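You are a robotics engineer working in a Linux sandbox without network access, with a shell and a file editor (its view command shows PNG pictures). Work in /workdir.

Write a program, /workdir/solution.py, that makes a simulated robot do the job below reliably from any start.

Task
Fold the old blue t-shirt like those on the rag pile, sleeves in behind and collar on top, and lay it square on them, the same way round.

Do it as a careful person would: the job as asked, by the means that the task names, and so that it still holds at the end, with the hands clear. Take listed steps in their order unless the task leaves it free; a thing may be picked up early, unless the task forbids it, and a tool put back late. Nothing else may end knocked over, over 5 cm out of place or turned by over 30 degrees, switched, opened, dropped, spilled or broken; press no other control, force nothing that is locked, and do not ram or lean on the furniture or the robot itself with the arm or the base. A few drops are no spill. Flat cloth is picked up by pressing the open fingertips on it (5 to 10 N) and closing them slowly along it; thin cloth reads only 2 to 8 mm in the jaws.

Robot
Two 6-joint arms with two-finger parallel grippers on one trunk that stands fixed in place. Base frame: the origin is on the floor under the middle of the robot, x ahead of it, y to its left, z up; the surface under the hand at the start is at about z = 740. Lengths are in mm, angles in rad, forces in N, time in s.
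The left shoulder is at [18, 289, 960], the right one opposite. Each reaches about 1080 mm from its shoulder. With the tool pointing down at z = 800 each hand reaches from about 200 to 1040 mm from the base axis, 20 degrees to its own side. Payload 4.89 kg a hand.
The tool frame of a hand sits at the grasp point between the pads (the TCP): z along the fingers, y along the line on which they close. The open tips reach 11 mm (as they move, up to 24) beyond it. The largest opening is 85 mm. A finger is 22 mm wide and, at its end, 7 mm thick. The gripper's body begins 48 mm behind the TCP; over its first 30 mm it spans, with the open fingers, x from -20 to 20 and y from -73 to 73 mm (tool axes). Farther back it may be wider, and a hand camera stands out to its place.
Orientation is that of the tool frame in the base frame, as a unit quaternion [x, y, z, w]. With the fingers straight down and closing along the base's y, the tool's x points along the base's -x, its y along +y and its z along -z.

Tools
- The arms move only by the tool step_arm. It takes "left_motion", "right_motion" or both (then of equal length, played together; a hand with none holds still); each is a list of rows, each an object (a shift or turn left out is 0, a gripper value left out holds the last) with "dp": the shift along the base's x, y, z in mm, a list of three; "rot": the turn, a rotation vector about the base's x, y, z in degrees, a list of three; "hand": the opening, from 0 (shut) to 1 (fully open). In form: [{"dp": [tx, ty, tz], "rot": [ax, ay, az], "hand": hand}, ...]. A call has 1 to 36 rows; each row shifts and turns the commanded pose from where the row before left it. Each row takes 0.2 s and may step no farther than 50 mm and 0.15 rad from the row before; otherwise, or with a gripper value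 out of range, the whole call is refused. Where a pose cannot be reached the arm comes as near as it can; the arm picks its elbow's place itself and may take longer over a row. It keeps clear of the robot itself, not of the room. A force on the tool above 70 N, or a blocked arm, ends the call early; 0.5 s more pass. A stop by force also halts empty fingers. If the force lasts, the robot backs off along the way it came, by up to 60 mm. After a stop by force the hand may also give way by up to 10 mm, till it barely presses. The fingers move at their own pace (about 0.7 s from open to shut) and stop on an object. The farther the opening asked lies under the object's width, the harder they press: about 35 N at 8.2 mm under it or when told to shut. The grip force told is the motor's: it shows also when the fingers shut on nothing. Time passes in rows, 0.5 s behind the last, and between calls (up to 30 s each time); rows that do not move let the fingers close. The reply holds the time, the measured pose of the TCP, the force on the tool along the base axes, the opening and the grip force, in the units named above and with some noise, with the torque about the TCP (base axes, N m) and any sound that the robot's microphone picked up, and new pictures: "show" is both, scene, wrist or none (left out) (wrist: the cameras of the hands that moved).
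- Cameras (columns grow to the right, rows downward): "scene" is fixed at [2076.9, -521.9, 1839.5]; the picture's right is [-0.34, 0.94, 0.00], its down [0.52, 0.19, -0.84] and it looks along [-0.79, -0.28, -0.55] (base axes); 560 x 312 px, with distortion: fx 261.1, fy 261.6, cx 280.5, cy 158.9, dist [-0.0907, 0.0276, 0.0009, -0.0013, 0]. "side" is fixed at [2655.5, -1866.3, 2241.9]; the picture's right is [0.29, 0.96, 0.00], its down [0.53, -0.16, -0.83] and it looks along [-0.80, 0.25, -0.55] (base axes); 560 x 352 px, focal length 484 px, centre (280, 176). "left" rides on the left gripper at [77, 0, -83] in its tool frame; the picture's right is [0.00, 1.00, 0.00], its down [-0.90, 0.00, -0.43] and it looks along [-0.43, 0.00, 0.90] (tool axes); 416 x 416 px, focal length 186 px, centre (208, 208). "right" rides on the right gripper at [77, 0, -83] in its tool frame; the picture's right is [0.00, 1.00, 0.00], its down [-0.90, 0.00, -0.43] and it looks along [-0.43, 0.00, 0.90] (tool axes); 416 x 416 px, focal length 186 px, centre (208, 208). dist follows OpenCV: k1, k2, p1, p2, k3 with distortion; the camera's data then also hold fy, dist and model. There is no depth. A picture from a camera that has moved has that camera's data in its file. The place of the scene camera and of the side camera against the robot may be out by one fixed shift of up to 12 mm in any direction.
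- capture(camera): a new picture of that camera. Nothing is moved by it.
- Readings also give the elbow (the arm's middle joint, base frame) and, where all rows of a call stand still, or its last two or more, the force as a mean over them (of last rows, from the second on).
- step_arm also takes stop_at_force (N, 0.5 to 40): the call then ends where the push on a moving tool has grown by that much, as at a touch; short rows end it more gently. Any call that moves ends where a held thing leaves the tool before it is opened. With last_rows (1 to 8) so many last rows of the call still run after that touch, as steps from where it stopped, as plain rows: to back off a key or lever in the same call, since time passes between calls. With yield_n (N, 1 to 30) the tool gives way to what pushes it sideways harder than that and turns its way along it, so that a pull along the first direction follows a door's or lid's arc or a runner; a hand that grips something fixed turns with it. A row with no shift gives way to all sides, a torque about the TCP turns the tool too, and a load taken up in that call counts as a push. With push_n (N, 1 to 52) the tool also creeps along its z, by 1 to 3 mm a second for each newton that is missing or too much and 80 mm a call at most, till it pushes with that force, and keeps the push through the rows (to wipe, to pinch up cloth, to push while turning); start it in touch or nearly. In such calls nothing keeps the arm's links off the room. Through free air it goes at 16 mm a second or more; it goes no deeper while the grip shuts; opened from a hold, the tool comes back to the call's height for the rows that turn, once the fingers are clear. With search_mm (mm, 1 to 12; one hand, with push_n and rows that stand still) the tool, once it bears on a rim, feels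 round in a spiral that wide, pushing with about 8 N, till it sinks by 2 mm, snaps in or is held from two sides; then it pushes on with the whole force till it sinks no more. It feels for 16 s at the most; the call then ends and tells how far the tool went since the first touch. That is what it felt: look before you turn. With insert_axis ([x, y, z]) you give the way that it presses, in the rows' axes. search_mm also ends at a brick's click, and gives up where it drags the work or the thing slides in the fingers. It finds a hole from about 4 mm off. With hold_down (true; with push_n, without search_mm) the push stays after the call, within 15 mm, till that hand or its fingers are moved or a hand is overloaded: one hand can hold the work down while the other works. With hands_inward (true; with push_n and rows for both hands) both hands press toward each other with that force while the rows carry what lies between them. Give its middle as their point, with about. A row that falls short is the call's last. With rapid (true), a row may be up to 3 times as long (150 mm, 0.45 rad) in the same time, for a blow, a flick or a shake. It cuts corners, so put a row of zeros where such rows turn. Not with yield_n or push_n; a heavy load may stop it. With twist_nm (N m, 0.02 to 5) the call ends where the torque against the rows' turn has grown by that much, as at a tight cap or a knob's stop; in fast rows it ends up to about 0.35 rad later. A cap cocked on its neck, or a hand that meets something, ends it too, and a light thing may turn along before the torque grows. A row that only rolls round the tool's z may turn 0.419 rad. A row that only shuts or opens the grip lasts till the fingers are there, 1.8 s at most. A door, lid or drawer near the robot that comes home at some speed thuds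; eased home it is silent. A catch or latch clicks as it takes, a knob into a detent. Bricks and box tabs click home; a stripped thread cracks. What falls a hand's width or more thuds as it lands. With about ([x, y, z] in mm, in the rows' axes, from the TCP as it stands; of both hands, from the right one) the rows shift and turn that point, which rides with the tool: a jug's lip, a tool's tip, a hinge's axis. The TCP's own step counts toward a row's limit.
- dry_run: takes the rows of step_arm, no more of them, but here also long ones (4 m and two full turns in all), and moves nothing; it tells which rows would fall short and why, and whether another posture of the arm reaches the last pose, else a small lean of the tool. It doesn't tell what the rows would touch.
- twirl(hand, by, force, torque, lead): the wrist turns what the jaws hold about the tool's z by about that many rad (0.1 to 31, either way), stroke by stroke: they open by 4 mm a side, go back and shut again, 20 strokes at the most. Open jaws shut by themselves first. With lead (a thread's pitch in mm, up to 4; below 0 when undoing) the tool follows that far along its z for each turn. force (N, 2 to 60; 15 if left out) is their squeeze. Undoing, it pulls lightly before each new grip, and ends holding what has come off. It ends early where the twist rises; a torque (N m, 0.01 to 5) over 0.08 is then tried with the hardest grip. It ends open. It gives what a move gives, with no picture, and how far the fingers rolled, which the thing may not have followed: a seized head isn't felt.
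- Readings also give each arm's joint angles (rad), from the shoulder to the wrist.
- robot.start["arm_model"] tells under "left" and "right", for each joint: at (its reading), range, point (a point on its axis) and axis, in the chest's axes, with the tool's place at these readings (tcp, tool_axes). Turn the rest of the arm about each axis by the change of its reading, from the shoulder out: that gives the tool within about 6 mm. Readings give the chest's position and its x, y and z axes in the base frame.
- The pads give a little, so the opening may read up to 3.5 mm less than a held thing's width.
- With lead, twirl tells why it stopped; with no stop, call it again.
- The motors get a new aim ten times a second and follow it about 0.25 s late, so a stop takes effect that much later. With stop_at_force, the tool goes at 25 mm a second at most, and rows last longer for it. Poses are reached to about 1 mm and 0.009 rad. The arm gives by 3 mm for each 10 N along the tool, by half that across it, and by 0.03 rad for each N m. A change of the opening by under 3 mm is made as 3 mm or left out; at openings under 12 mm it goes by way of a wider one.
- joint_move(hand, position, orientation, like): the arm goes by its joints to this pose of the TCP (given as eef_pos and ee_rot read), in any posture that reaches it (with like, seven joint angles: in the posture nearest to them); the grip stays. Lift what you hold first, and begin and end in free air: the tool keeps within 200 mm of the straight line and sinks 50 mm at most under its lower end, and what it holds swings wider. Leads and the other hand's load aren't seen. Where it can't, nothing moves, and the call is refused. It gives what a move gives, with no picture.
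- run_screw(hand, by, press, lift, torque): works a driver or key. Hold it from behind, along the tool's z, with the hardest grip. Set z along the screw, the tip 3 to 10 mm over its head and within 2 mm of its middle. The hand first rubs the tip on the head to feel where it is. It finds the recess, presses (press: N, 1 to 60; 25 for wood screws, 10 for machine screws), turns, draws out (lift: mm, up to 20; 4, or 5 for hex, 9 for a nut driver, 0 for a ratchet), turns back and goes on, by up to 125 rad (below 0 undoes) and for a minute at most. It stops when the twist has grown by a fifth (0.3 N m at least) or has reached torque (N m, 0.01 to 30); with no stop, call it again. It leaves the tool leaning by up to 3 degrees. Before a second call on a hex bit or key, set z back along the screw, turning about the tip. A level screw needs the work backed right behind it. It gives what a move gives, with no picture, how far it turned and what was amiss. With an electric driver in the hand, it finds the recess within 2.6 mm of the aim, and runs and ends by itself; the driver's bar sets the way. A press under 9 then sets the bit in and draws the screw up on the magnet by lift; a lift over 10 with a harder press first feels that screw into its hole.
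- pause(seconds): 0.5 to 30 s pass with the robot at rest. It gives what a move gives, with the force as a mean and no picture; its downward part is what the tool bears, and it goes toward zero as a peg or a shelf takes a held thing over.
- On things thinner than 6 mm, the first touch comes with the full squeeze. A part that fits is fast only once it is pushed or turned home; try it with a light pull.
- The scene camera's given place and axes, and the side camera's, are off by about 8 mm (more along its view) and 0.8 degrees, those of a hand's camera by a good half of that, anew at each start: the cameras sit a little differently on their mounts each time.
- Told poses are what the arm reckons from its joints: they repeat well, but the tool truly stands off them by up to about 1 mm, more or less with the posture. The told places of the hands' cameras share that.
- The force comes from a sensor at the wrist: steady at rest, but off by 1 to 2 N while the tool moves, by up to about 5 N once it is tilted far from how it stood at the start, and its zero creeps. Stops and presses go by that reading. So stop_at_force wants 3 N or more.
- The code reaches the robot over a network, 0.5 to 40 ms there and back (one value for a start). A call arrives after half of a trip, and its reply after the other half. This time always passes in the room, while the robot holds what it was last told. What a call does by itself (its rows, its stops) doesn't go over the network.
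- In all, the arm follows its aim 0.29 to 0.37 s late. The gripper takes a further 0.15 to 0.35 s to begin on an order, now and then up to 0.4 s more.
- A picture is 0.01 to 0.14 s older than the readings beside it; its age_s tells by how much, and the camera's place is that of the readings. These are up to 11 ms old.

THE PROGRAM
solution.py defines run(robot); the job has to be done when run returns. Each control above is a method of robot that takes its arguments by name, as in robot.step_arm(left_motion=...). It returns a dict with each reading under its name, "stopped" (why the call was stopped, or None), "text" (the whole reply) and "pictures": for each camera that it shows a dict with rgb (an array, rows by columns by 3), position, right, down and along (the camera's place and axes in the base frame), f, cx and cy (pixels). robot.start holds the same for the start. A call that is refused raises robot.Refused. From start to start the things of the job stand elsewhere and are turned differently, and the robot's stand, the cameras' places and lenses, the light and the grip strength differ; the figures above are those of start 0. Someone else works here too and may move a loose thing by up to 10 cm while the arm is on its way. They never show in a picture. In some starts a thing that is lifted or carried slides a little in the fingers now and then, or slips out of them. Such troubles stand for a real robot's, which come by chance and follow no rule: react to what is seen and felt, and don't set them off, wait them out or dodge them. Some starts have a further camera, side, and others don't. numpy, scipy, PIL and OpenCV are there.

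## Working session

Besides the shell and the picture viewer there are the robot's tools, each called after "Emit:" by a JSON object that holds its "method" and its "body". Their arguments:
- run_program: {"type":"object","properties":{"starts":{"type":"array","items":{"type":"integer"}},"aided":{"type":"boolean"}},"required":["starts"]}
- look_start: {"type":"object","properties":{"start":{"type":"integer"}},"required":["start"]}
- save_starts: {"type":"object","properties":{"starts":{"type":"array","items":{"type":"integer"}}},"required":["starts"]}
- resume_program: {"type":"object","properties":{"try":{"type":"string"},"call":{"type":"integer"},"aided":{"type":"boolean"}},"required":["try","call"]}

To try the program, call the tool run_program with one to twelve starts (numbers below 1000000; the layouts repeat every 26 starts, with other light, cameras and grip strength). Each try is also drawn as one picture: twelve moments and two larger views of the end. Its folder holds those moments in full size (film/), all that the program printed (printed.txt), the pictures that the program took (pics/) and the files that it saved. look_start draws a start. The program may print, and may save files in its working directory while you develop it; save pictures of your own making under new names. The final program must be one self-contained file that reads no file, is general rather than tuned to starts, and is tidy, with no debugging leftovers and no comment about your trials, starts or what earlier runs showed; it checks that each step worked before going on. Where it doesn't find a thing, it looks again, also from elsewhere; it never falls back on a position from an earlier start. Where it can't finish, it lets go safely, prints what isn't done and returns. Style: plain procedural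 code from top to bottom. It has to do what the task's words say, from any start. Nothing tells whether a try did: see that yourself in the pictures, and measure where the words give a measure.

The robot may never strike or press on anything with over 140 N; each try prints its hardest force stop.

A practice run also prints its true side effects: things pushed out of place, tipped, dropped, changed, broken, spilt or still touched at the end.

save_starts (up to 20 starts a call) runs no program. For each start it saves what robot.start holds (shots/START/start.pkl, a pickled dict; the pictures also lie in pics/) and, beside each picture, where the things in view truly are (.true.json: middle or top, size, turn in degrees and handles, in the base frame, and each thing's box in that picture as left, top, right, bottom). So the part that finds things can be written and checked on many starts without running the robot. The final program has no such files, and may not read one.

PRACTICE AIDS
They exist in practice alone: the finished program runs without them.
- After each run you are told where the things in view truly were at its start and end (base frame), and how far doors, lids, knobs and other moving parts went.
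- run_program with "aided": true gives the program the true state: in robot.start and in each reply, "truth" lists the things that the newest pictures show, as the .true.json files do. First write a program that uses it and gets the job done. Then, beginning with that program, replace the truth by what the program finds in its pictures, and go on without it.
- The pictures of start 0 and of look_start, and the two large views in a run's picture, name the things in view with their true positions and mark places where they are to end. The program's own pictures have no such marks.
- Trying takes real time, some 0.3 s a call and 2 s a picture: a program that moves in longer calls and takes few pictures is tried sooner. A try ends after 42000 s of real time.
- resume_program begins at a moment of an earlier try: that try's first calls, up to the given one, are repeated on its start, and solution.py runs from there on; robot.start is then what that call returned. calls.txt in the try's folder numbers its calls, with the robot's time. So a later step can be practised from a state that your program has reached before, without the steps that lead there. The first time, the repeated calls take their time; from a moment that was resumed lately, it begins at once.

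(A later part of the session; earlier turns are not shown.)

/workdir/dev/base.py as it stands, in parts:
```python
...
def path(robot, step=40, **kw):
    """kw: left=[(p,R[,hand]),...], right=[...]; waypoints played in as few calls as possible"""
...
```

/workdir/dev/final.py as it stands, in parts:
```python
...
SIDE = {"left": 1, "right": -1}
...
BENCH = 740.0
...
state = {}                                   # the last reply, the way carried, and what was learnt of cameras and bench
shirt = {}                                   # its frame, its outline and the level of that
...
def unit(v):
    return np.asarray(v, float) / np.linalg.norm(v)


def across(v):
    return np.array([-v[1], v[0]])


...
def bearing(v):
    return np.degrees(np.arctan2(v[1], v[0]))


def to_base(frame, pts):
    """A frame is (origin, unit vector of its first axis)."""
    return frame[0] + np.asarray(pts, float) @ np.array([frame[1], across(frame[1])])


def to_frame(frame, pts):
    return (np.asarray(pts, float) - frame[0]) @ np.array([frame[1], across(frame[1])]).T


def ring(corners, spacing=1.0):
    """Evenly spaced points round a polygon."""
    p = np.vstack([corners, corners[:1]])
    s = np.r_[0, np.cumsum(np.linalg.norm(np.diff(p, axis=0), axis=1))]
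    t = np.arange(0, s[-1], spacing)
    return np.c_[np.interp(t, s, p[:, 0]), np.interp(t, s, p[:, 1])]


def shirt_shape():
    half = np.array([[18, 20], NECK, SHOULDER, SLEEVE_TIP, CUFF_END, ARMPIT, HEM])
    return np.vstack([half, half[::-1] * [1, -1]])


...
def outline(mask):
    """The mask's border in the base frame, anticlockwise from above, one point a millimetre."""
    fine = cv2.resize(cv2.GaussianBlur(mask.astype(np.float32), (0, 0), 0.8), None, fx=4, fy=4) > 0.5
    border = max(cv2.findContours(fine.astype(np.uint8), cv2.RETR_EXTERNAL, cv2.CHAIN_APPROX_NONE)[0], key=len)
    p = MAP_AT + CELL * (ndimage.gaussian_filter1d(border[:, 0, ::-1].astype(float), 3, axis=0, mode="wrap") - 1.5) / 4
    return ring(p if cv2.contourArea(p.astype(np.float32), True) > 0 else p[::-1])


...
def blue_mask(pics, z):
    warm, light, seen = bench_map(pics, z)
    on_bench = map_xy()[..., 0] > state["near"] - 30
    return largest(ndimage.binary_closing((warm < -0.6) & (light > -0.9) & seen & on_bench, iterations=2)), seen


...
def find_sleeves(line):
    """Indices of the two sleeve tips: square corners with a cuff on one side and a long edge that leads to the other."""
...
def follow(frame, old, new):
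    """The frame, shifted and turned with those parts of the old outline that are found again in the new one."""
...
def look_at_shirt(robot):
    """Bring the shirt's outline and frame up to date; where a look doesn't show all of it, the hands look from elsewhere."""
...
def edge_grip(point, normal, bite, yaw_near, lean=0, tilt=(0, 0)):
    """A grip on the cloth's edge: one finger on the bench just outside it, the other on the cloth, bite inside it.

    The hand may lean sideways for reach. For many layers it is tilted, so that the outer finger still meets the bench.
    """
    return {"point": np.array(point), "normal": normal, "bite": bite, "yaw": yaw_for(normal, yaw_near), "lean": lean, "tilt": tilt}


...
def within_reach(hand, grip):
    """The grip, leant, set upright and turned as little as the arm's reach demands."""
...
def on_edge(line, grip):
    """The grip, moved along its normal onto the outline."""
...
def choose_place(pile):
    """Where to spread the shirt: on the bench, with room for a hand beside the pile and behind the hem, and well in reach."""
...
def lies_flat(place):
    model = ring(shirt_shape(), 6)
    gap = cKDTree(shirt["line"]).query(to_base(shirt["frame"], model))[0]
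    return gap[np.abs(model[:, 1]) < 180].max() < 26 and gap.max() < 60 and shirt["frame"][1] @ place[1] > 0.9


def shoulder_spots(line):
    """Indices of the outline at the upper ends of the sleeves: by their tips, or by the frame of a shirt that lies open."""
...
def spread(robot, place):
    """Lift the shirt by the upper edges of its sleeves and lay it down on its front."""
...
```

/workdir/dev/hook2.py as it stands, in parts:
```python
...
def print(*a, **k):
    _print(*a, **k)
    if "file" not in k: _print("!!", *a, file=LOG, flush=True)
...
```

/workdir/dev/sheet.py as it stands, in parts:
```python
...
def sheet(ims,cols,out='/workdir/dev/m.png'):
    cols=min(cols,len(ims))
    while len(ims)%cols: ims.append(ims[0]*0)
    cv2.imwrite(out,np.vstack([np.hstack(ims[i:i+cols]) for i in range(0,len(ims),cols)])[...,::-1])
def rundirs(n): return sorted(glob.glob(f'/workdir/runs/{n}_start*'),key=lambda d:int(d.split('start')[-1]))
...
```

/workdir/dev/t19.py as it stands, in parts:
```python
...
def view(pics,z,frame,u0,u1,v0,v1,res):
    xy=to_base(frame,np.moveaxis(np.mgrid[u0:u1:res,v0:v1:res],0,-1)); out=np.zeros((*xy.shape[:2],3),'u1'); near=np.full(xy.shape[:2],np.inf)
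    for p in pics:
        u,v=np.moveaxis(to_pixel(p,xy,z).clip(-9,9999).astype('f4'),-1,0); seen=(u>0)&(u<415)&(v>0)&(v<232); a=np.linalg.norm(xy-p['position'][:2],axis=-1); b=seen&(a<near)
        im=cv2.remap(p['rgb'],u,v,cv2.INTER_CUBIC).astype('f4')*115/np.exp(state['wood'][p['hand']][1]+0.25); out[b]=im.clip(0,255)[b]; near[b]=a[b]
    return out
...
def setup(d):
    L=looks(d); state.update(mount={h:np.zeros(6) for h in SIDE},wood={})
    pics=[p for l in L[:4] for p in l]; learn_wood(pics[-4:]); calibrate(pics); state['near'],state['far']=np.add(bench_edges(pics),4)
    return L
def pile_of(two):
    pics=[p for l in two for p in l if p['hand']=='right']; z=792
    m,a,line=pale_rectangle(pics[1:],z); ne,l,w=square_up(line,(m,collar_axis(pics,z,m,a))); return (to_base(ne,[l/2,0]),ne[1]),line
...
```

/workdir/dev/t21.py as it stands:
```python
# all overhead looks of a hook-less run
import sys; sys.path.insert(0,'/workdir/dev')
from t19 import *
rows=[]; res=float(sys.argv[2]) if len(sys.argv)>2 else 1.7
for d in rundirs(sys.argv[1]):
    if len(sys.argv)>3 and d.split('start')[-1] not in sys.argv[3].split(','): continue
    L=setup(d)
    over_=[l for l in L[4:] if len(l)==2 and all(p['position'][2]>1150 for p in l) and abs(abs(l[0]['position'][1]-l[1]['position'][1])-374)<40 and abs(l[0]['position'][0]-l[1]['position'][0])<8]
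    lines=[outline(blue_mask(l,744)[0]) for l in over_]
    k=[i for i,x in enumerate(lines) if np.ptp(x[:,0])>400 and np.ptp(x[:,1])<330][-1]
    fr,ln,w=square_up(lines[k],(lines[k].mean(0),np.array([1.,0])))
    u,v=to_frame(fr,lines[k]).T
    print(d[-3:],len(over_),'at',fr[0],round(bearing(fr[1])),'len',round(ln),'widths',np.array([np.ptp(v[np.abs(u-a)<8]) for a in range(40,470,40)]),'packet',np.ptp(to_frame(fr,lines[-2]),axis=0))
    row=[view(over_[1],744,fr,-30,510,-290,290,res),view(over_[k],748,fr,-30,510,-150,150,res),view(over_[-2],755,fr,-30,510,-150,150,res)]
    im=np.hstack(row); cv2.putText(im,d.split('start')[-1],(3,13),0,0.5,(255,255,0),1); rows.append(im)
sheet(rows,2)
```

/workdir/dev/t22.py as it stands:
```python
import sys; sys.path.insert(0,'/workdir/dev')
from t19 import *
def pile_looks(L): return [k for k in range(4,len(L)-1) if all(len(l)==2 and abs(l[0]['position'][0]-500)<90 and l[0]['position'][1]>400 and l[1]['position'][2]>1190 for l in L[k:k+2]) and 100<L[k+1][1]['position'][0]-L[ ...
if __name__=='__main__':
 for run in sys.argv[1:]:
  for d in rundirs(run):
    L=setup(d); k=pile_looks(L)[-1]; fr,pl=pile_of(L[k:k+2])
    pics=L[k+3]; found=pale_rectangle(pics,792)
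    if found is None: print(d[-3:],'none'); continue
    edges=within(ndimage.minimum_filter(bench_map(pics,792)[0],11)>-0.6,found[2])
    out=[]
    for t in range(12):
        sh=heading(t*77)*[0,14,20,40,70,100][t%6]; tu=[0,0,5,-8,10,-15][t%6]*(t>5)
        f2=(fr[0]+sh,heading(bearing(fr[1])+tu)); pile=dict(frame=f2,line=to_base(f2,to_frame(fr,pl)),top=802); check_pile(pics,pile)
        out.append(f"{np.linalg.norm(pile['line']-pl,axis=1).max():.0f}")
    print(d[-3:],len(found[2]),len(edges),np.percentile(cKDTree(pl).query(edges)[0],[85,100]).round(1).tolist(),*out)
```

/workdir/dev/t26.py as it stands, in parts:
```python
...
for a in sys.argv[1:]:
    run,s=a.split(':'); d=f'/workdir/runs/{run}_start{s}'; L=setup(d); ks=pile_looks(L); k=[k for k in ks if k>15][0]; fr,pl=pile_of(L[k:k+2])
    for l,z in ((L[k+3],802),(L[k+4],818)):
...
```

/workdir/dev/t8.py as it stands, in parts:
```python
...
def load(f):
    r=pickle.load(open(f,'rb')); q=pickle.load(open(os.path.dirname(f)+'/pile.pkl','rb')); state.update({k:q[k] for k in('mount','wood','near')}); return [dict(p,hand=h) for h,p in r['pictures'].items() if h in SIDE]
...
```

View /workdir/dev/m1.png

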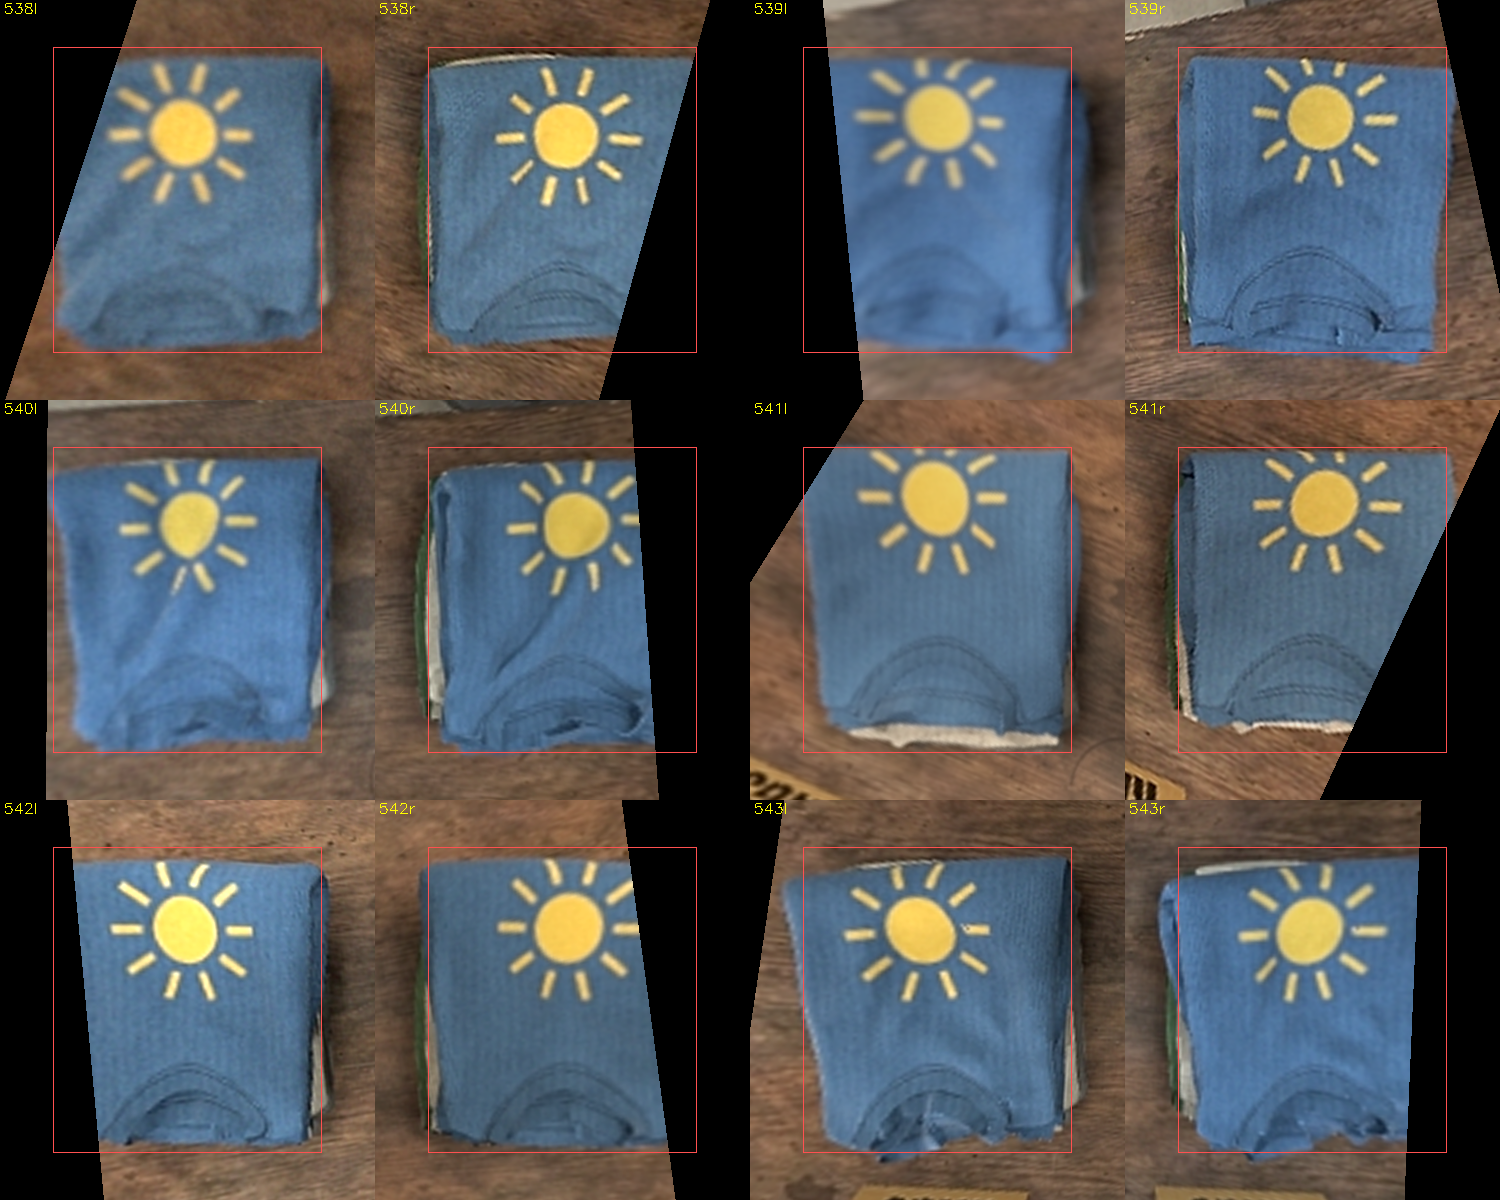

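View /workdir/dev/m2.png

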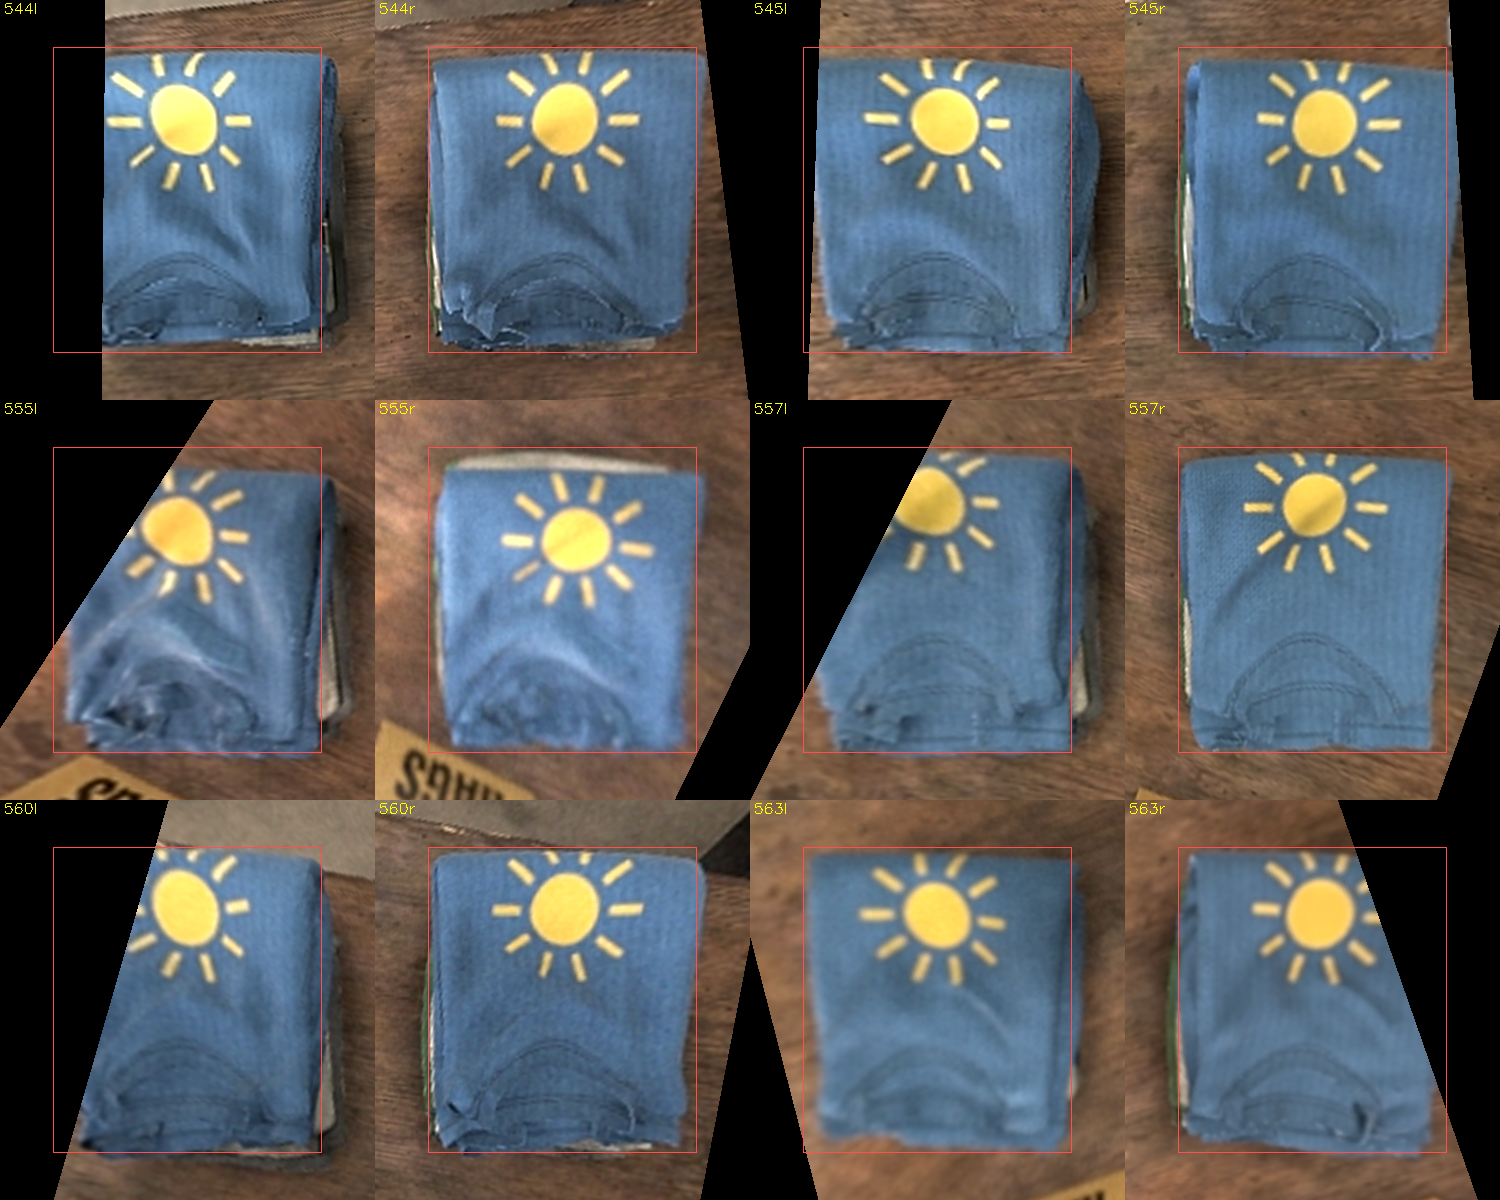

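```bash
cd /workdir && python - <<'EOF'
s=open('dev/t21.py').read()
s=s.replace("""    print(d[-3:],len(over_)""","""    f0=follow((fr[0],fr[1]),to_base(fr,ring(shirt_shape())),lines[1]); U,V=to_frame(f0,lines[k]).T; A=range(50,470,45)
    prof.append([[V[np.abs(U-a)<8].max() for a in A],[-V[np.abs(U-a)<8].min() for a in A]]); print(d[-3:],'L',np.array(prof[-1][0]),'R',np.array(prof[-1][1]))
    if 0: print(d[-3:],len(over_)""").replace("rows=[];","rows=[]; prof=[];").replace(",view(over_[-2],755,fr,-30,510,-150,150,res)]","]").replace("sheet(rows,2)","sheet(rows,3); print(np.mean(prof,0),np.std(prof,0))")
open('dev/t21.py','w').write(s)
EOF
python dev/t21.py 026 | tail -5; python dev/t21.py 030 1.6
```

```text
529 L [114. 116. 115. 111. 110. 108. 104. 105. 104. 100.] R [ 74.  80.  85.  90.  95.  98.  99. 103. 104. 103.]
530 L [ 98. 102. 103. 103. 103. 103. 103. 103. 101. 100.] R [ 94.  96.  97. 100. 102. 103. 104. 102. 100.  99.]
531 L [116. 117. 115. 114. 115. 111. 112. 111. 107. 105.] R [83. 85. 86. 90. 93. 94. 95. 99. 98. 97.]
532 L [102. 106. 108. 108. 111. 110. 109. 108. 106. 102.] R [ 91.  96.  98. 101. 103. 102. 103. 101.  99.  95.]
533 L [104. 102. 101. 102. 105. 106. 105. 106. 106. 103.] R [ 92.  94.  95.  98. 102. 103. 101. 101. 100.  97.]
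538 L [109. 114. 114. 113. 113. 112. 110. 107. 101.  99.] R [ 88.  93.  94.  96.  98. 100. 105. 106. 105. 102.]
539 L [109. 112. 111. 109. 110. 109. 108. 109. 106. 101.] R [ 86.  90.  92.  95.  99. 105. 106. 105. 106. 102.]
540 L [103. 106. 107. 107. 107. 107. 106. 106. 106. 101.] R [ 91.  93.  96.  98. 100. 102. 103. 102. 101.  97.]
541 L [101. 103. 104. 103. 105. 104. 104. 105. 102.  99.] R [ 97. 100. 101. 102. 104. 104. 103. 105. 104. 101.]
542 L [100. 104. 106. 106. 108. 108. 106. 106. 104. 100.] R [ 92.  97. 100. 104. 109. 108. 107. 104.  98.  95.]
543 L [120. 120. 120. 120. 118. 112. 109. 105. 100.  95.] R [72. 79. 86. 91. 96. 96. 99. 99. 96. 93.]
544 L [107. 114. 113. 112. 113. 114. 111. 110. 105. 102.] R [ 89.  93.  95.  98. 101. 102. 101. 102. 103.  99.]
545 L [101. 103. 105. 105. 109. 109. 108. 108. 106. 101.] R [ 96. 100. 101. 103. 105. 107. 107. 106. 104. 100.]
555 L [104. 108. 107. 106. 105. 103. 103. 101.  98.  95.] R [ 93.  93.  95.  98.  99. 102. 103. 104. 103. 100.]
557 L [116. 117. 117. 114. 114. 111. 109. 108. 103.  98.] R [ 80.  84.  87.  92.  97. 100. 101. 104. 105. 104.]
560 L [102. 106. 108. 107. 109. 109. 106. 108. 106. 102.] R [ 90.  94.  97. 101. 103. 102. 102. 102.  99.  97.]
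563 L [108. 111. 111. 109. 111. 111. 108. 108. 106. 102.] R [ 84.  87.  89.  93.  98.  99. 100. 102. 105. 104.]
[[107. 110. 110. 109. 110. 109. 107. 107. 104. 100.]
 [ 88.  92.  95.  98. 101. 102. 103. 103. 102. 100.]] [[6. 5. 5. 4. 4. 3. 2. 2. 3. 2.]
 [7. 6. 5. 4. 3. 3. 2. 2. 3. 3.]]Traceback (most recent call last):
  File "/workdir/dev/t21.py", line 9, in <module>
    lines=[outline(blue_mask(l,744)[0]) for l in over_]
           ~~~~~~~^^^^^^^^^^^^^^^^^^^^^
  File "<string>", line 141, in outline
ValueError: max() iterable argument is empty
```

View /workdir/dev/m.png

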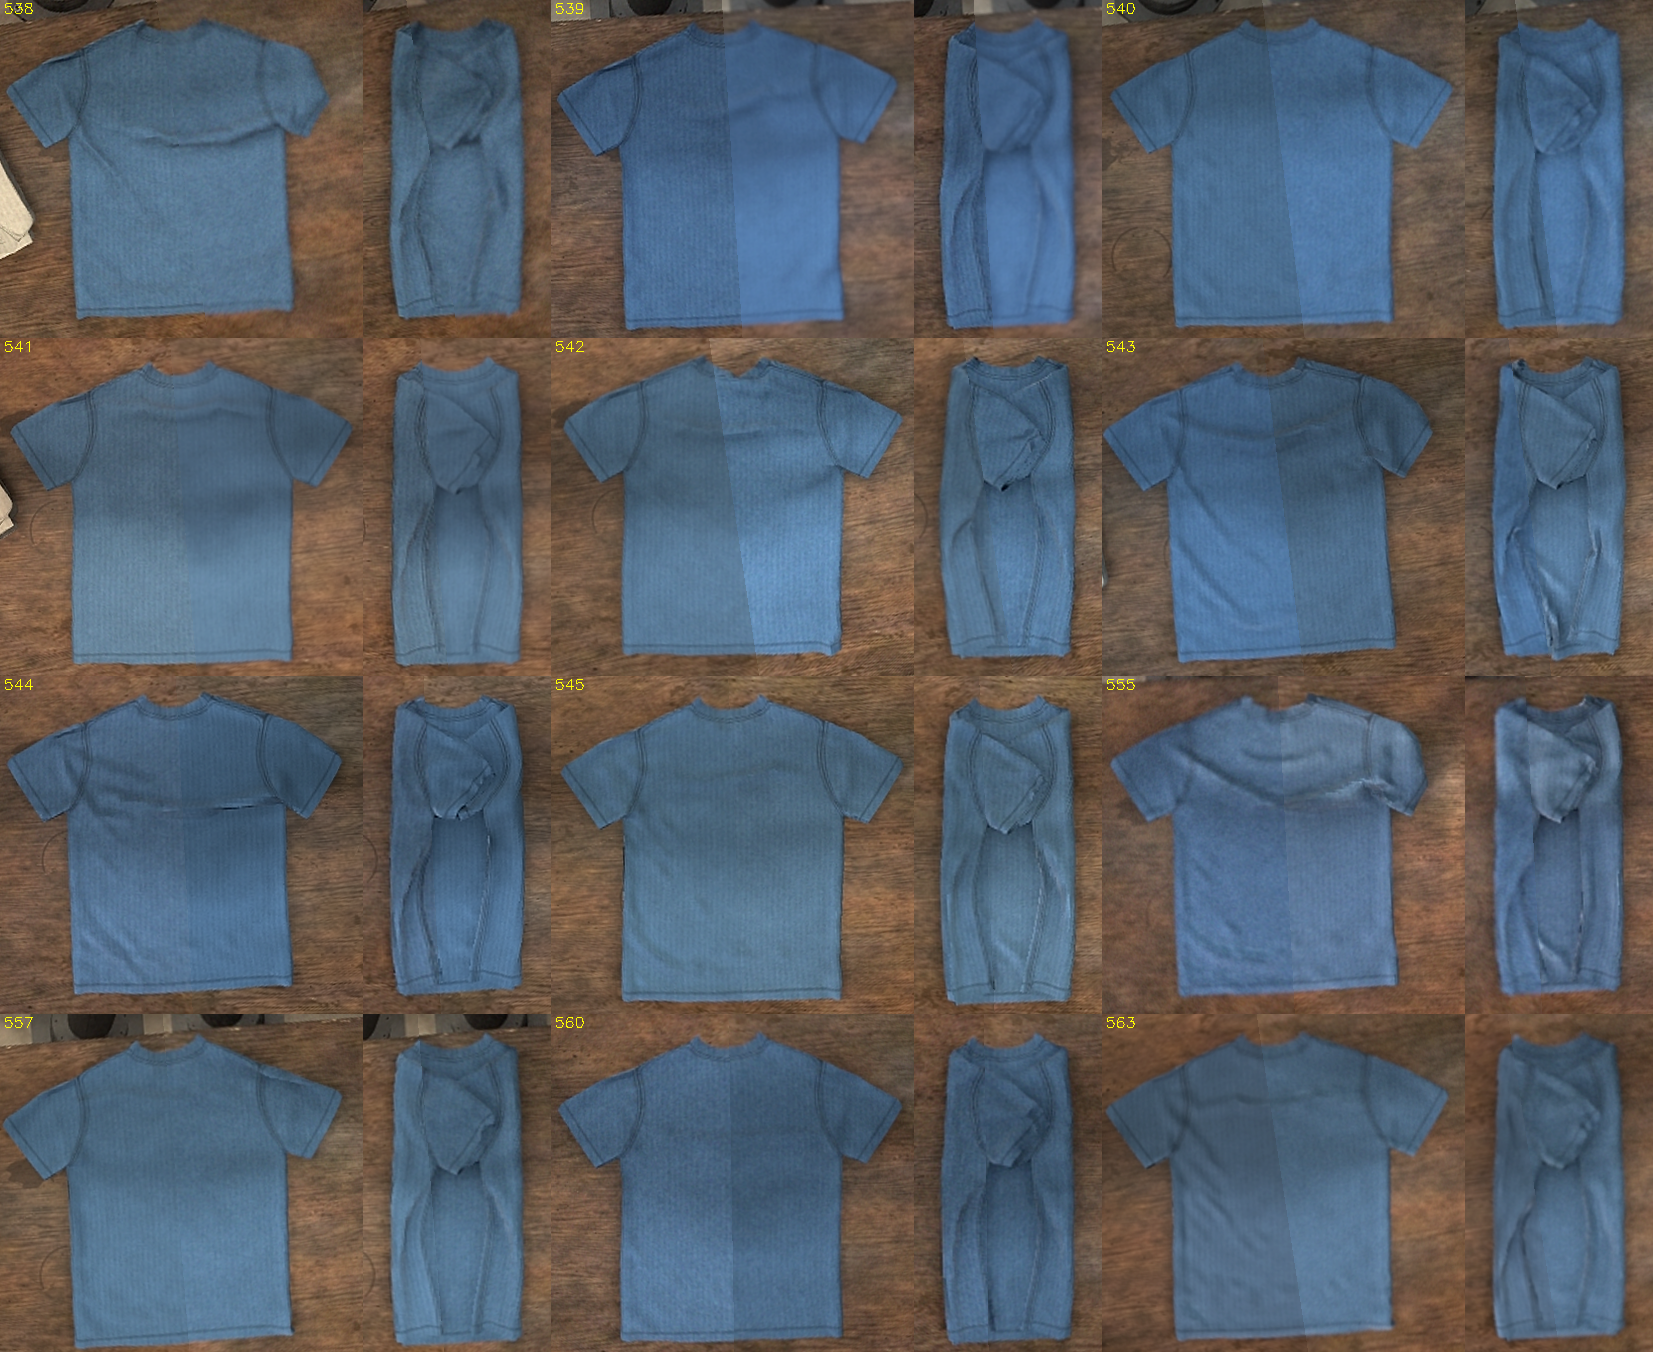

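```bash
cd /workdir && cat dev/t16.py | head -30; cat > dev/t27.py <<'EOF'
import sys; sys.path.insert(0,'/workdir/dev')
from t22 import *
ims=[]
for a in sys.argv[1:]:
    run,s=a.split(':'); d=f'/workdir/runs/{run}_start{s}'; L=setup(d)
    k=[k for k in range(4,len(L)) if L[k][0]['position'][2]<1050][0]
    line=outline(blue_mask(L[k-1],744)[0]); spots=shoulder_spots(line); edges=[]
    for spot in spots:
        b,p,af=line[(spot+np.array([-20,0,20]))%len(line)]; edges.append((p,-across(unit(af-b))))
    edges.sort(key=lambda e:-e[0][1]); g=within_reach('left',edge_grip(*edges[0],30,-90))
    g0=on_edge(outline(blue_mask(L[k][:1],744)[0]),g)
    print(s,'point',g['point'],'normal',round(bearing(g['normal'])),'yaw',round(g['yaw']),'lean',g['lean'],'shift',round(float((g0['point']-g['point'])@g['normal']),1))
    fr=(g0['point'],g0['normal']); res=0.8; im=view(L[k][:1],744,fr,-130,40,-110,110,res)
    for u0,u1 in ((-37,-30),(7,14)): cv2.rectangle(im,(int(99/res),int((130+u0)/res)),(int(121/res),int((130+u1)/res)),(255,80,80),1)
    cv2.putText(im,s,(3,13),0,0.5,(255,255,0),1); ims.append(im)
sheet(ims,6)
EOF
python dev/t27.py 030:538 030:543 030:555 030:544 025:521 025:524 030:539 030:540 030:541 030:545 030:557 030:560
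```

```text
import sys,pickle,glob,re
exec(open('/workdir/dev/final.py').read())
np.set_printoptions(linewidth=200,suppress=True)
def tr(r): return {t['name']:t for t in (r['truth']['things'] if isinstance(r['truth'],dict) else r['truth'])} if 'truth' in r else {}
for run in sys.argv[1:]:
  for d in sorted(glob.glob('/workdir/runs/%s_*'%run)):
    T=open(d+'/log.txt').read().split('\n'); L=[l.split() for l in T if l and l.split()[0].isdigit()]
    l=[x for x in T if x.startswith('## pile ')][0]; n=[float(x) for x in re.findall(r'-?\d+\.?\d*',l)]; fr=(np.array(n[-3:-1]),heading(n[-1]))
    for i,l in enumerate(L):
        if l[1]=='spread/carry' and L[i-1][1]!='spread/carry':
            o=[d.split('/')[-1][:3]+':'+d.split('start')[-1].ljust(3), str(int(n[-3]))]
            for j in (i-1,i,i+1,i+4):
                try: r=pickle.load(open(f'{d}/c{int(L[j][0]):03d}.pkl','rb'))
                except Exception: continue
                t=tr(r).get('blue t-shirt')
                if not t: o.append('?'); continue
                c=np.array(t['own_corners']); uv=to_frame(fr,c[:,:2])
                if j==i-1: o.append('from %4d'%uv[:2,0].mean())
                else: o.append('| hem u%4d %4d z%3d %3d'%(*uv[:2,0],*(c[:2,2]-740))+(' hands %d gaps %.1f %.1f'%(to_frame(fr,r['left_eef_pos'][:2])[0],r['left_finger_gap'],r['right_finger_gap']) if j==i else '')+' neck %d'%to_frame(fr,t['neck'][:2])[0])
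            print(*o)
538 point [712. 252.] normal 69 yaw -21 lean 0 shift 0.1
543 point [617. 195.] normal 67 yaw -23 lean 0 shift 0.3
555 point [663.  68.] normal 45 yaw -45 lean 0 shift 0.0
544 point [661.  29.] normal 30 yaw -60 lean 0 shift -0.4
521 point [712. 196.] normal 63 yaw -27 lean 0 shift -0.0
524 point [628.  93.] normal 29 yaw -61 lean 0 shift -0.5
539 point [683. 131.] normal 45 yaw -45 lean 0 shift 1.4
540 point [720.  89.] normal 54 yaw -36 lean 0 shift 0.1
541 point [626. 136.] normal 34 yaw -56 lean 0 shift -0.3
545 point [653. 132.] normal 51 yaw -39 lean 0 shift 0.1
557 point [760.  47.] normal 39 yaw -51 lean 0 shift 0.1
560 point [608. 199.] normal 52 yaw -38 lean 0 shift -0.2
```

View /workdir/dev/m.png

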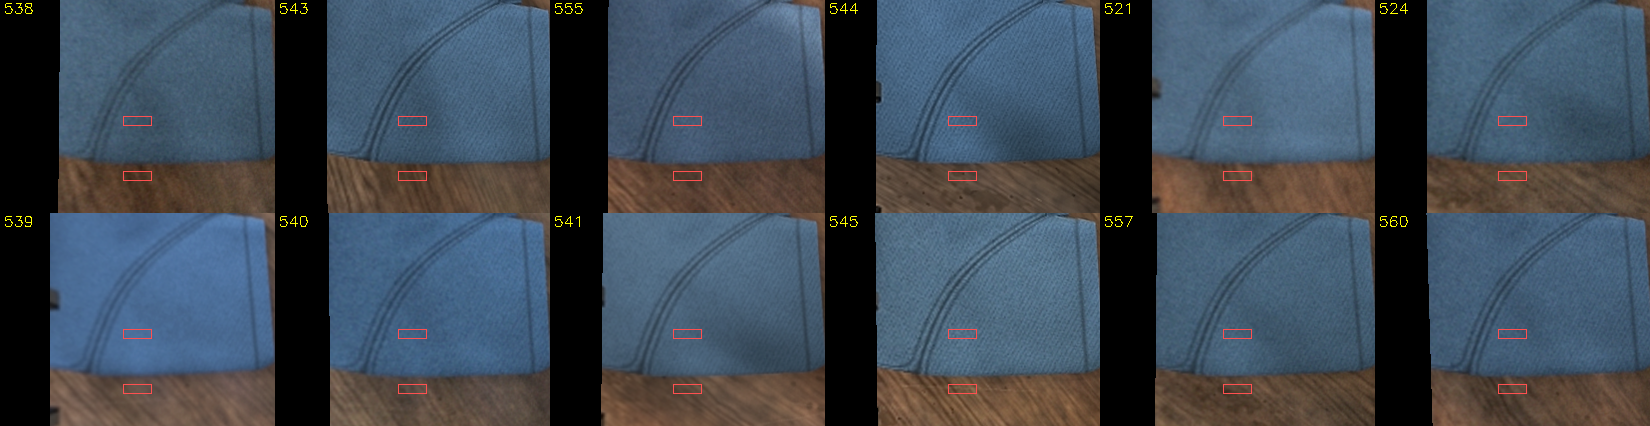

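```bash
cd /workdir && cat > dev/t28.py <<'EOF'
import sys,pickle,glob,re
exec(open('/workdir/dev/final.py').read())
np.set_printoptions(linewidth=200,suppress=True,precision=1)
def tr(r): return {t['name']:t for t in (r['truth']['things'] if isinstance(r['truth'],dict) else r['truth'])} if 'truth' in r else {}
for run in sys.argv[1:]:
  for d in sorted(glob.glob('/workdir/runs/%s_*'%run)):
    try: T=open(d+'/log.txt').read().split('\n')
    except Exception: continue
    L=[l.split() for l in T if l and l.split()[0].isdigit()]
    ld=lambda j: pickle.load(open(f'{d}/c{int(L[j][0]):03d}.pkl','rb'))
    for i,l in enumerate(L):
        if l[1]=='spread/carry' and L[i-1][1]!='spread/carry':
            try:
                a,b,c=ld(i-2),ld(i-1),ld(i)
                j=[j for j in range(i,len(L)) if 'look_at_shirt' in L[j][1]][0]; t=tr(ld(j))['blue t-shirt']; C=np.array(t['own_corners'])[:,:2]
                m=C[:2].mean(0); ax=unit(m-np.array(t['neck'][:2])); uv=to_frame((np.array(t['neck'][:2]),ax),C[2:]); uv=uv[np.argsort(-uv[:,1])]
                print(d.split('/')[-1][:3],d.split('start')[-1].ljust(3),'F',*[f"{a[h+'_force'][2]:.1f}" for h in SIDE],'z',*[f"{a[h+'_eef_pos'][2]:.1f}>{b[h+'_eef_pos'][2]:.1f}" for h in SIDE],'Fz',*[f"{b[h+'_force'][2]:.1f}" for h in SIDE],'gap',*[f"{b[h+'_finger_gap']:.1f}/{c[h+'_finger_gap']:.1f}" for h in SIDE],'tips',*uv.round().astype(int))
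            except Exception as e: print(d[-8:],type(e).__name__)
            break
EOF
python dev/t28.py 024 023 022 021 020 019 018
```

```text
024 150 F 5.8 6.4 z 764.6>766.1 765.0>766.4 Fz 5.1 4.9 gap 4.3/2.5 3.2/3.2 tips [ 88 246] [  86 -259]
024 71  F 6.1 5.9 z 764.5>765.9 765.0>766.1 Fz 5.7 5.2 gap 3.7/3.3 3.3/3.3 tips [ 77 268] [ 103 -251]
024 79  F 5.8 7.1 z 764.1>765.5 764.9>766.4 Fz 4.8 4.4 gap 4.9/3.2 3.2/3.2 tips [ 79 268] [  88 -264]
024 85  F 6.6 5.6 z 764.1>765.7 764.4>766.4 Fz 5.4 5.4 gap 3.6/3.2 5.3/3.2 tips [ 81 269] [  82 -266]
024 87  F 5.5 6.0 z 764.6>766.0 763.8>765.4 Fz 4.0 3.9 gap 3.6/3.2 4.4/4.0 tips [ 72 268] [  97 -262]
024 96  F 8.0 5.8 z 764.2>765.9 766.0>767.2 Fz 6.9 3.8 gap 4.1/3.0 4.4/4.1 tips [ 77 269] [  84 -264]
023 31  F 7.4 6.2 z 764.7>766.1 765.5>766.7 Fz 4.4 5.6 gap 3.2/3.2 5.2/3.2 tips [ 78 268] [  78 -266]
023 45  F 7.1 6.5 z 764.6>766.3 765.2>766.4 Fz 5.1 5.0 gap 4.4/4.0 2.0/2.0 tips [ 72 268] [ 110 -223]
023 48  F 7.4 6.1 z 764.3>765.8 764.2>766.0 Fz 4.5 3.8 gap 2.7/2.4 4.8/3.3 tips [ 89 268] [  97 -263]
023 61  F 5.8 6.0 z 764.3>765.6 765.0>766.5 Fz 3.8 4.0 gap 3.6/3.2 2.8/2.8 tips [ 73 268] [  83 -264]
023 70  F 6.8 5.6 z 765.5>766.9 766.9>767.9 Fz 5.8 5.5 gap 3.2/2.8 3.2/3.2 tips [ 69 259] [  92 -264]
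023 98  F 6.3 5.4 z 764.5>766.5 764.5>766.0 Fz 5.2 4.1 gap 5.6/3.6 6.0/3.2 tips [ 80 269] [  85 -263]
021 124 F 6.3 5.9 z 764.8>766.0 765.5>766.8 Fz 4.7 5.1 gap 3.5/3.3 3.5/3.3 tips [ 77 267] [  85 -267]
021 45  F 6.4 6.1 z 764.6>766.4 765.1>766.3 Fz 4.5 6.7 gap 4.8/4.4 3.2/3.2 tips [ 77 270] [  82 -263]
021 53  F 6.1 5.7 z 764.7>766.0 765.4>766.4 Fz 4.2 5.8 gap 3.6/3.3 3.3/3.3 tips [ 80 267] [  87 -266]
021 59  F 7.5 7.0 z 764.8>766.5 764.5>766.1 Fz 6.7 5.8 gap 3.8/3.5 3.5/3.5 tips [ 80 270] [  94 -263]
021 61  F 6.6 6.5 z 764.0>765.8 765.6>766.9 Fz 4.2 5.3 gap 5.2/3.2 2.0/2.0 tips [ 66 267] [ 103 -239]
021 70  F 6.8 5.6 z 765.4>766.7 765.9>767.2 Fz 5.2 5.3 gap 3.6/3.6 3.2/3.2 tips [ 71 273] [  79 -258]
020 31  F 6.6 7.0 z 764.8>766.3 765.4>766.8 Fz 4.7 4.3 gap 3.2/3.2 3.2/3.2 tips [ 80 270] [  78 -265]
020 43  F 8.2 6.7 z 764.3>766.1 766.3>767.5 Fz 5.3 5.1 gap 4.4/4.0 4.4/4.0 tips [ 80 269] [  90 -262]
020 48  F 7.8 6.9 z 764.0>765.7 764.2>765.9 Fz 4.4 4.7 gap 2.7/2.4 4.8/3.3 tips [ 79 264] [ 105 -237]
020 60  F 6.2 6.0 z 764.6>766.2 765.1>766.8 Fz 3.8 3.6 gap 3.5/2.9 3.5/3.2 tips [ 82 269] [  84 -265]
020 80  F 7.5 7.0 z 764.3>766.3 764.8>766.0 Fz 5.4 5.6 gap 3.5/3.5 3.1/3.1 tips [ 75 268] [  92 -266]
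020 98  F 5.8 6.1 z 764.8>766.3 765.1>766.5 Fz 6.8 4.0 gap 4.0/3.2 4.0/4.0 tips [ 79 269] [  92 -265]
019 27  F 6.3 6.5 z 764.9>766.6 765.9>767.6 Fz 5.3 5.7 gap 3.6/3.1 5.2/3.1 tips [ 70 268] [  85 -264]
019 33  F 6.4 6.4 z 764.9>766.6 764.9>766.1 Fz 5.5 4.4 gap 3.3/3.0 3.3/3.3 tips [ 94 223] [  63 -264]
019 37  F 7.8 5.9 z 764.9>766.6 765.1>766.4 Fz 6.1 4.0 gap 3.6/2.8 4.1/3.6 tips [ 83 269] [  84 -265]
019 44  F 6.4 7.2 z 764.6>766.6 766.3>767.5 Fz 4.4 3.9 gap 3.7/3.2 3.2/2.8 tips [ 78 269] [  82 -265]
019 54  F 6.2 6.0 z 764.6>766.8 764.7>766.2 Fz 3.7 5.1 gap 2.1/2.1 5.7/3.1 tips [ 91 228] [  80 -258]
019 72  F 6.6 6.4 z 764.5>766.0 764.8>766.0 Fz 5.5 4.5 gap 3.2/2.9 3.2/2.9 tips [ 87 268] [  88 -267]
018 28  F 6.7 6.3 z 764.8>766.2 765.2>766.7 Fz 4.9 4.5 gap 5.6/3.6 6.0/3.2 tips [ 71 269] [  93 -265]
018 34  F 6.0 5.7 z 764.8>766.1 764.7>766.6 Fz 3.9 5.5 gap 4.4/3.7 4.4/3.9 tips [ 81 269] [  84 -265]
018 35  F 7.2 6.1 z 764.6>766.2 764.9>766.3 Fz 5.4 5.1 gap 3.6/3.1 3.1/3.1 tips [ 78 268] [  86 -269]
018 38  F 6.9 6.6 z 765.1>766.5 765.4>766.8 Fz 4.8 4.8 gap 3.2/2.8 4.0/3.5 tips [ 84 258] [  81 -271]
018 41  F 6.3 7.3 z 765.1>766.5 764.6>766.3 Fz 3.6 4.1 gap 4.0/4.0 3.6/3.6 tips [ 70 266] [  74 -267]
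018 46  F 6.9 5.7 z 764.7>766.4 764.5>766.0 Fz 5.6 4.8 gap 3.5/3.2 3.2/3.2 tips [ 78 270] [  79 -263]
```

```bash
cd /workdir && cat > dev/t29.py <<'EOF'
import sys; sys.path.insert(0,'/workdir/dev')
from t22 import *
S={}
for run in sys.argv[1:]:
  for d in rundirs(run):
    L=setup(d); k=[k for k in range(4,len(L)) if L[k][0]['position'][2]<1050][0]
    fr,pl=pile_of(L[k-3:k-1]); place=choose_place(dict(frame=fr,line=pl))
    line=outline(blue_mask(L[k+1],744)[0]); f=follow(place,to_base(place,ring(shirt_shape())),line); shirt.update(frame=f,line=line)
    model=ring(shirt_shape(),6); gap=cKDTree(line).query(to_base(f,model))[0]
    try: sp=to_frame(f,line[np.array(shoulder_spots(line))%len(line)])
    except Trouble as e: sp=[str(e)]
    print(d[-3:],'body',round(gap[np.abs(model[:,1])<180].max()),'tips',round(gap[model[:,1]>180].max()),round(gap[model[:,1]<-180].max()),'reach',to_frame(f,line)[:,1].max().round(),to_frame(f,line)[:,1].min().round(),'found',find_sleeves(line) is not None,*sp)
    S[d[-3:]]=dict(mount={h:m.tolist() for h,m in state['mount'].items()},wood={h:m.tolist() for h,m in state['wood'].items()},near=float(state['near']),far=float(state['far']),place=[p.tolist() for p in place],cam=L[k+1][0]['position'])
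json.dump(S,open('/workdir/dev/states.json','w'))
EOF
python dev/t29.py 025 026 030; sed -n 14,22p runs/030_start555/calls.txt; ls runs/030_start555/pics | grep left.png | tr '\n' ' '
```

```text
520 body 12 tips 15 10 reach 274.0 -273.0 found True [ 53. 180.] [  57. -180.]
521 body 13 tips 19 9 reach 259.0 -270.0 found False [ 55. 180.] [  57. -177.]
522 body 10 tips 13 10 reach 272.0 -264.0 found False [ 56. 177.] [  57. -177.]
523 body 18 tips 21 13 reach 275.0 -272.0 found True [ 46. 182.] [  54. -178.]
524 body 13 tips 15 11 reach 259.0 -269.0 found False [ 51. 180.] [  54. -177.]
525 body 16 tips 19 14 reach 274.0 -272.0 found True [ 49. 180.] [  54. -179.]
526 body 12 tips 16 12 reach 261.0 -269.0 found False [ 52. 178.] [  54. -178.]
527 body 13 tips 16 8 reach 275.0 -270.0 found True [ 50. 180.] [  60. -180.]
528 body 16 tips 19 14 reach 274.0 -272.0 found True [ 49. 181.] [  53. -178.]
529 body 12 tips 13 6 reach 273.0 -269.0 found True [ 57. 174.] [  59. -178.]
530 body 15 tips 18 18 reach 273.0 -256.0 found False [ 49. 180.] [  57. -176.]
531 body 17 tips 19 13 reach 275.0 -272.0 found True [ 49. 184.] [  53. -178.]
532 body 14 tips 17 11 reach 274.0 -272.0 found True [ 51. 181.] [  55. -177.]
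533 body 20 tips 21 26 reach 276.0 -252.0 found False [ 45. 184.] [  54. -178.]
534 body 14 tips 16 10 reach 274.0 -272.0 found True [ 50. 180.] [  57. -179.]
535 body 15 tips 33 17 reach 245.0 -271.0 found False [ 49. 179.] [  51. -177.]
536 body 15 tips 17 15 reach 263.0 -270.0 found True [ 49. 175.] [  53. -174.]
537 body 14 tips 19 9 reach 276.0 -270.0 found True [ 50. 182.] [  59. -182.]
538 body 11 tips 34 11 reach 246.0 -268.0 found False [ 53. 179.] [  57. -175.]
539 body 15 tips 16 9 reach 272.0 -271.0 found True [ 49. 178.] [  56. -177.]
540 body 13 tips 14 10 reach 274.0 -272.0 found True [ 52. 180.] [  58. -179.]
541 body 13 tips 17 12 reach 274.0 -271.0 found True [ 52. 179.] [  54. -175.]
542 body 16 tips 16 12 reach 271.0 -269.0 found True [ 51. 174.] [  54. -178.]
543 body 15 tips 21 13 reach 254.0 -269.0 found False [ 49. 180.] [  53. -179.]
544 body 14 tips 15 11 reach 266.0 -268.0 found True [ 51. 182.] [  54. -174.]
545 body 18 tips 20 11 reach 274.0 -272.0 found True [ 47. 182.] [  56. -179.]
555 body 14 tips 41 12 reach 235.0 -269.0 found False [ 51. 180.] [  53. -179.]
557 body 12 tips 14 7 reach 272.0 -269.0 found True [ 54. 175.] [  59. -178.]
560 body 13 tips 15 13 reach 275.0 -273.0 found True [ 52. 183.] [  55. -179.]
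563 body 16 tips 17 10 reach 275.0 -272.0 found True [ 49. 180.] [  56. -179.]
14 34.1 s step_arm
15 38.6 s step_arm
16 40.1 s step_arm
17 43.0 s step_arm
18 45.3 s step_arm
19 49.0 s step_arm
20 50.8 s step_arm
21 52.1 s step_arm
22 54.6 s step_arm
000_left.png 001_left.png 002_left.png 003_left.png 005_left.png 006_left.png 008_left.png 009_left.png 010_left.png 012_left.png 024_left.png 026_left.png 035_left.png 037_left.png 046_left.png 048_left.png 057_left.png 059_left.png 068_left.png 070_left.png 080_left.png 081_left.png 082_left.png 083_left.png 090_left.png 097_left.png 
```

```bash
cd /workdir && cp dev/final.py dev/final_030.py && cp dev/final.py solution.py && python - <<'EOF'
import json
S=json.load(open('/workdir/dev/states.json'))
S={k:S[k] for k in ('555','543','538','535','533')}
open('/workdir/solution.py','a').write('''

SAVED = %r


def run(robot):
    cam = np.array(robot.start["pictures"]["left"]["position"])
    key = min(SAVED, key=lambda k: np.linalg.norm(cam - SAVED[k]["cam"])); s = SAVED[key]
    print(key, np.linalg.norm(cam - s["cam"]))
    state.update(reply=robot.start, mount={h: np.array(m) for h, m in s["mount"].items()}, wood={h: np.array(m, np.float32) for h, m in s["wood"].items()}, near=s["near"], far=s["far"])
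    place = tuple(np.array(p) for p in s["place"])
    shirt.update(frame=place, line=to_base(place, ring(shirt_shape())), level=BENCH + 4)
    for k in range(2):
        look_at_shirt(robot)
        uv = to_frame(shirt["frame"], shirt["line"])
        print("reach", uv[:, 1].max().round(), uv[:, 1].min().round(), "length", np.ptp(uv[:, 0]).round(), "flat", lies_flat(place), "off", (shirt["frame"][0] - place[0]).round(), round(bearing(shirt["frame"][1]) - bearing(place[1])))
        if k == 0:
            spread(robot, place)
''' % S)
print({k:v['cam'] for k,v in S.items()})
EOF
```

```text
{'555': [621.4, 206.6, 1217.2], '543': [621.5, 227.5, 1218.1], '538': [620.7, 262.6, 1218.4], '535': [620.3, 206.8, 1218.6], '533': [620.7, 207.9, 1218.9]}
```

Emit:
{"method": "resume_program", "body": {"try": "030_start555", "call": 18, "aided": true}}

```text
start 555: the program ran to its end; ended at 73 s after 11 calls; force stops 0; side effects: none; picture: runs/031_start555/film.png
truly, at the start (base frame, mm): blue t-shirt middle [573.0, -92.0, 753.0], its own corners (two of the hem, then the upper outer ends) [[512.0, 35.0, 742.0], [533.0, -137.0, 741.0], [705.0, -216.0, 741.0], [588.0, 137.0, 742.0]], the middle of its top edge [715.0, -31.0, 758.0], 44% lying open; folded white t-shirt middle [689.0, -432.0, 792.0], turned -65.0 degrees; folded green t-shirt middle [695.0, -438.0, 771.0], turned -64.0 degrees; folded grey t-shirt middle [697.0, -430.0, 750.0], turned -66.0 degrees; knee pad middle [950.0, 455.0, 775.0], turned -82.0 degrees
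truly, at the end (base frame, mm): blue t-shirt middle [625.0, 25.0, 744.0], its own corners (two of the hem, then the upper outer ends) [[876.0, 198.0, 747.0], [877.0, -153.0, 742.0], [515.0, -231.0, 741.0], [531.0, 263.0, 741.0]], the middle of its top edge [414.0, 30.0, 742.0], 96% lying open
555 0.45825756949555174
reach 235.0 -269.0 length 476.0 flat True off [12. -2.] -1
reach 251.0 -262.0 length 489.0 flat True off [1. 5.] -1
```

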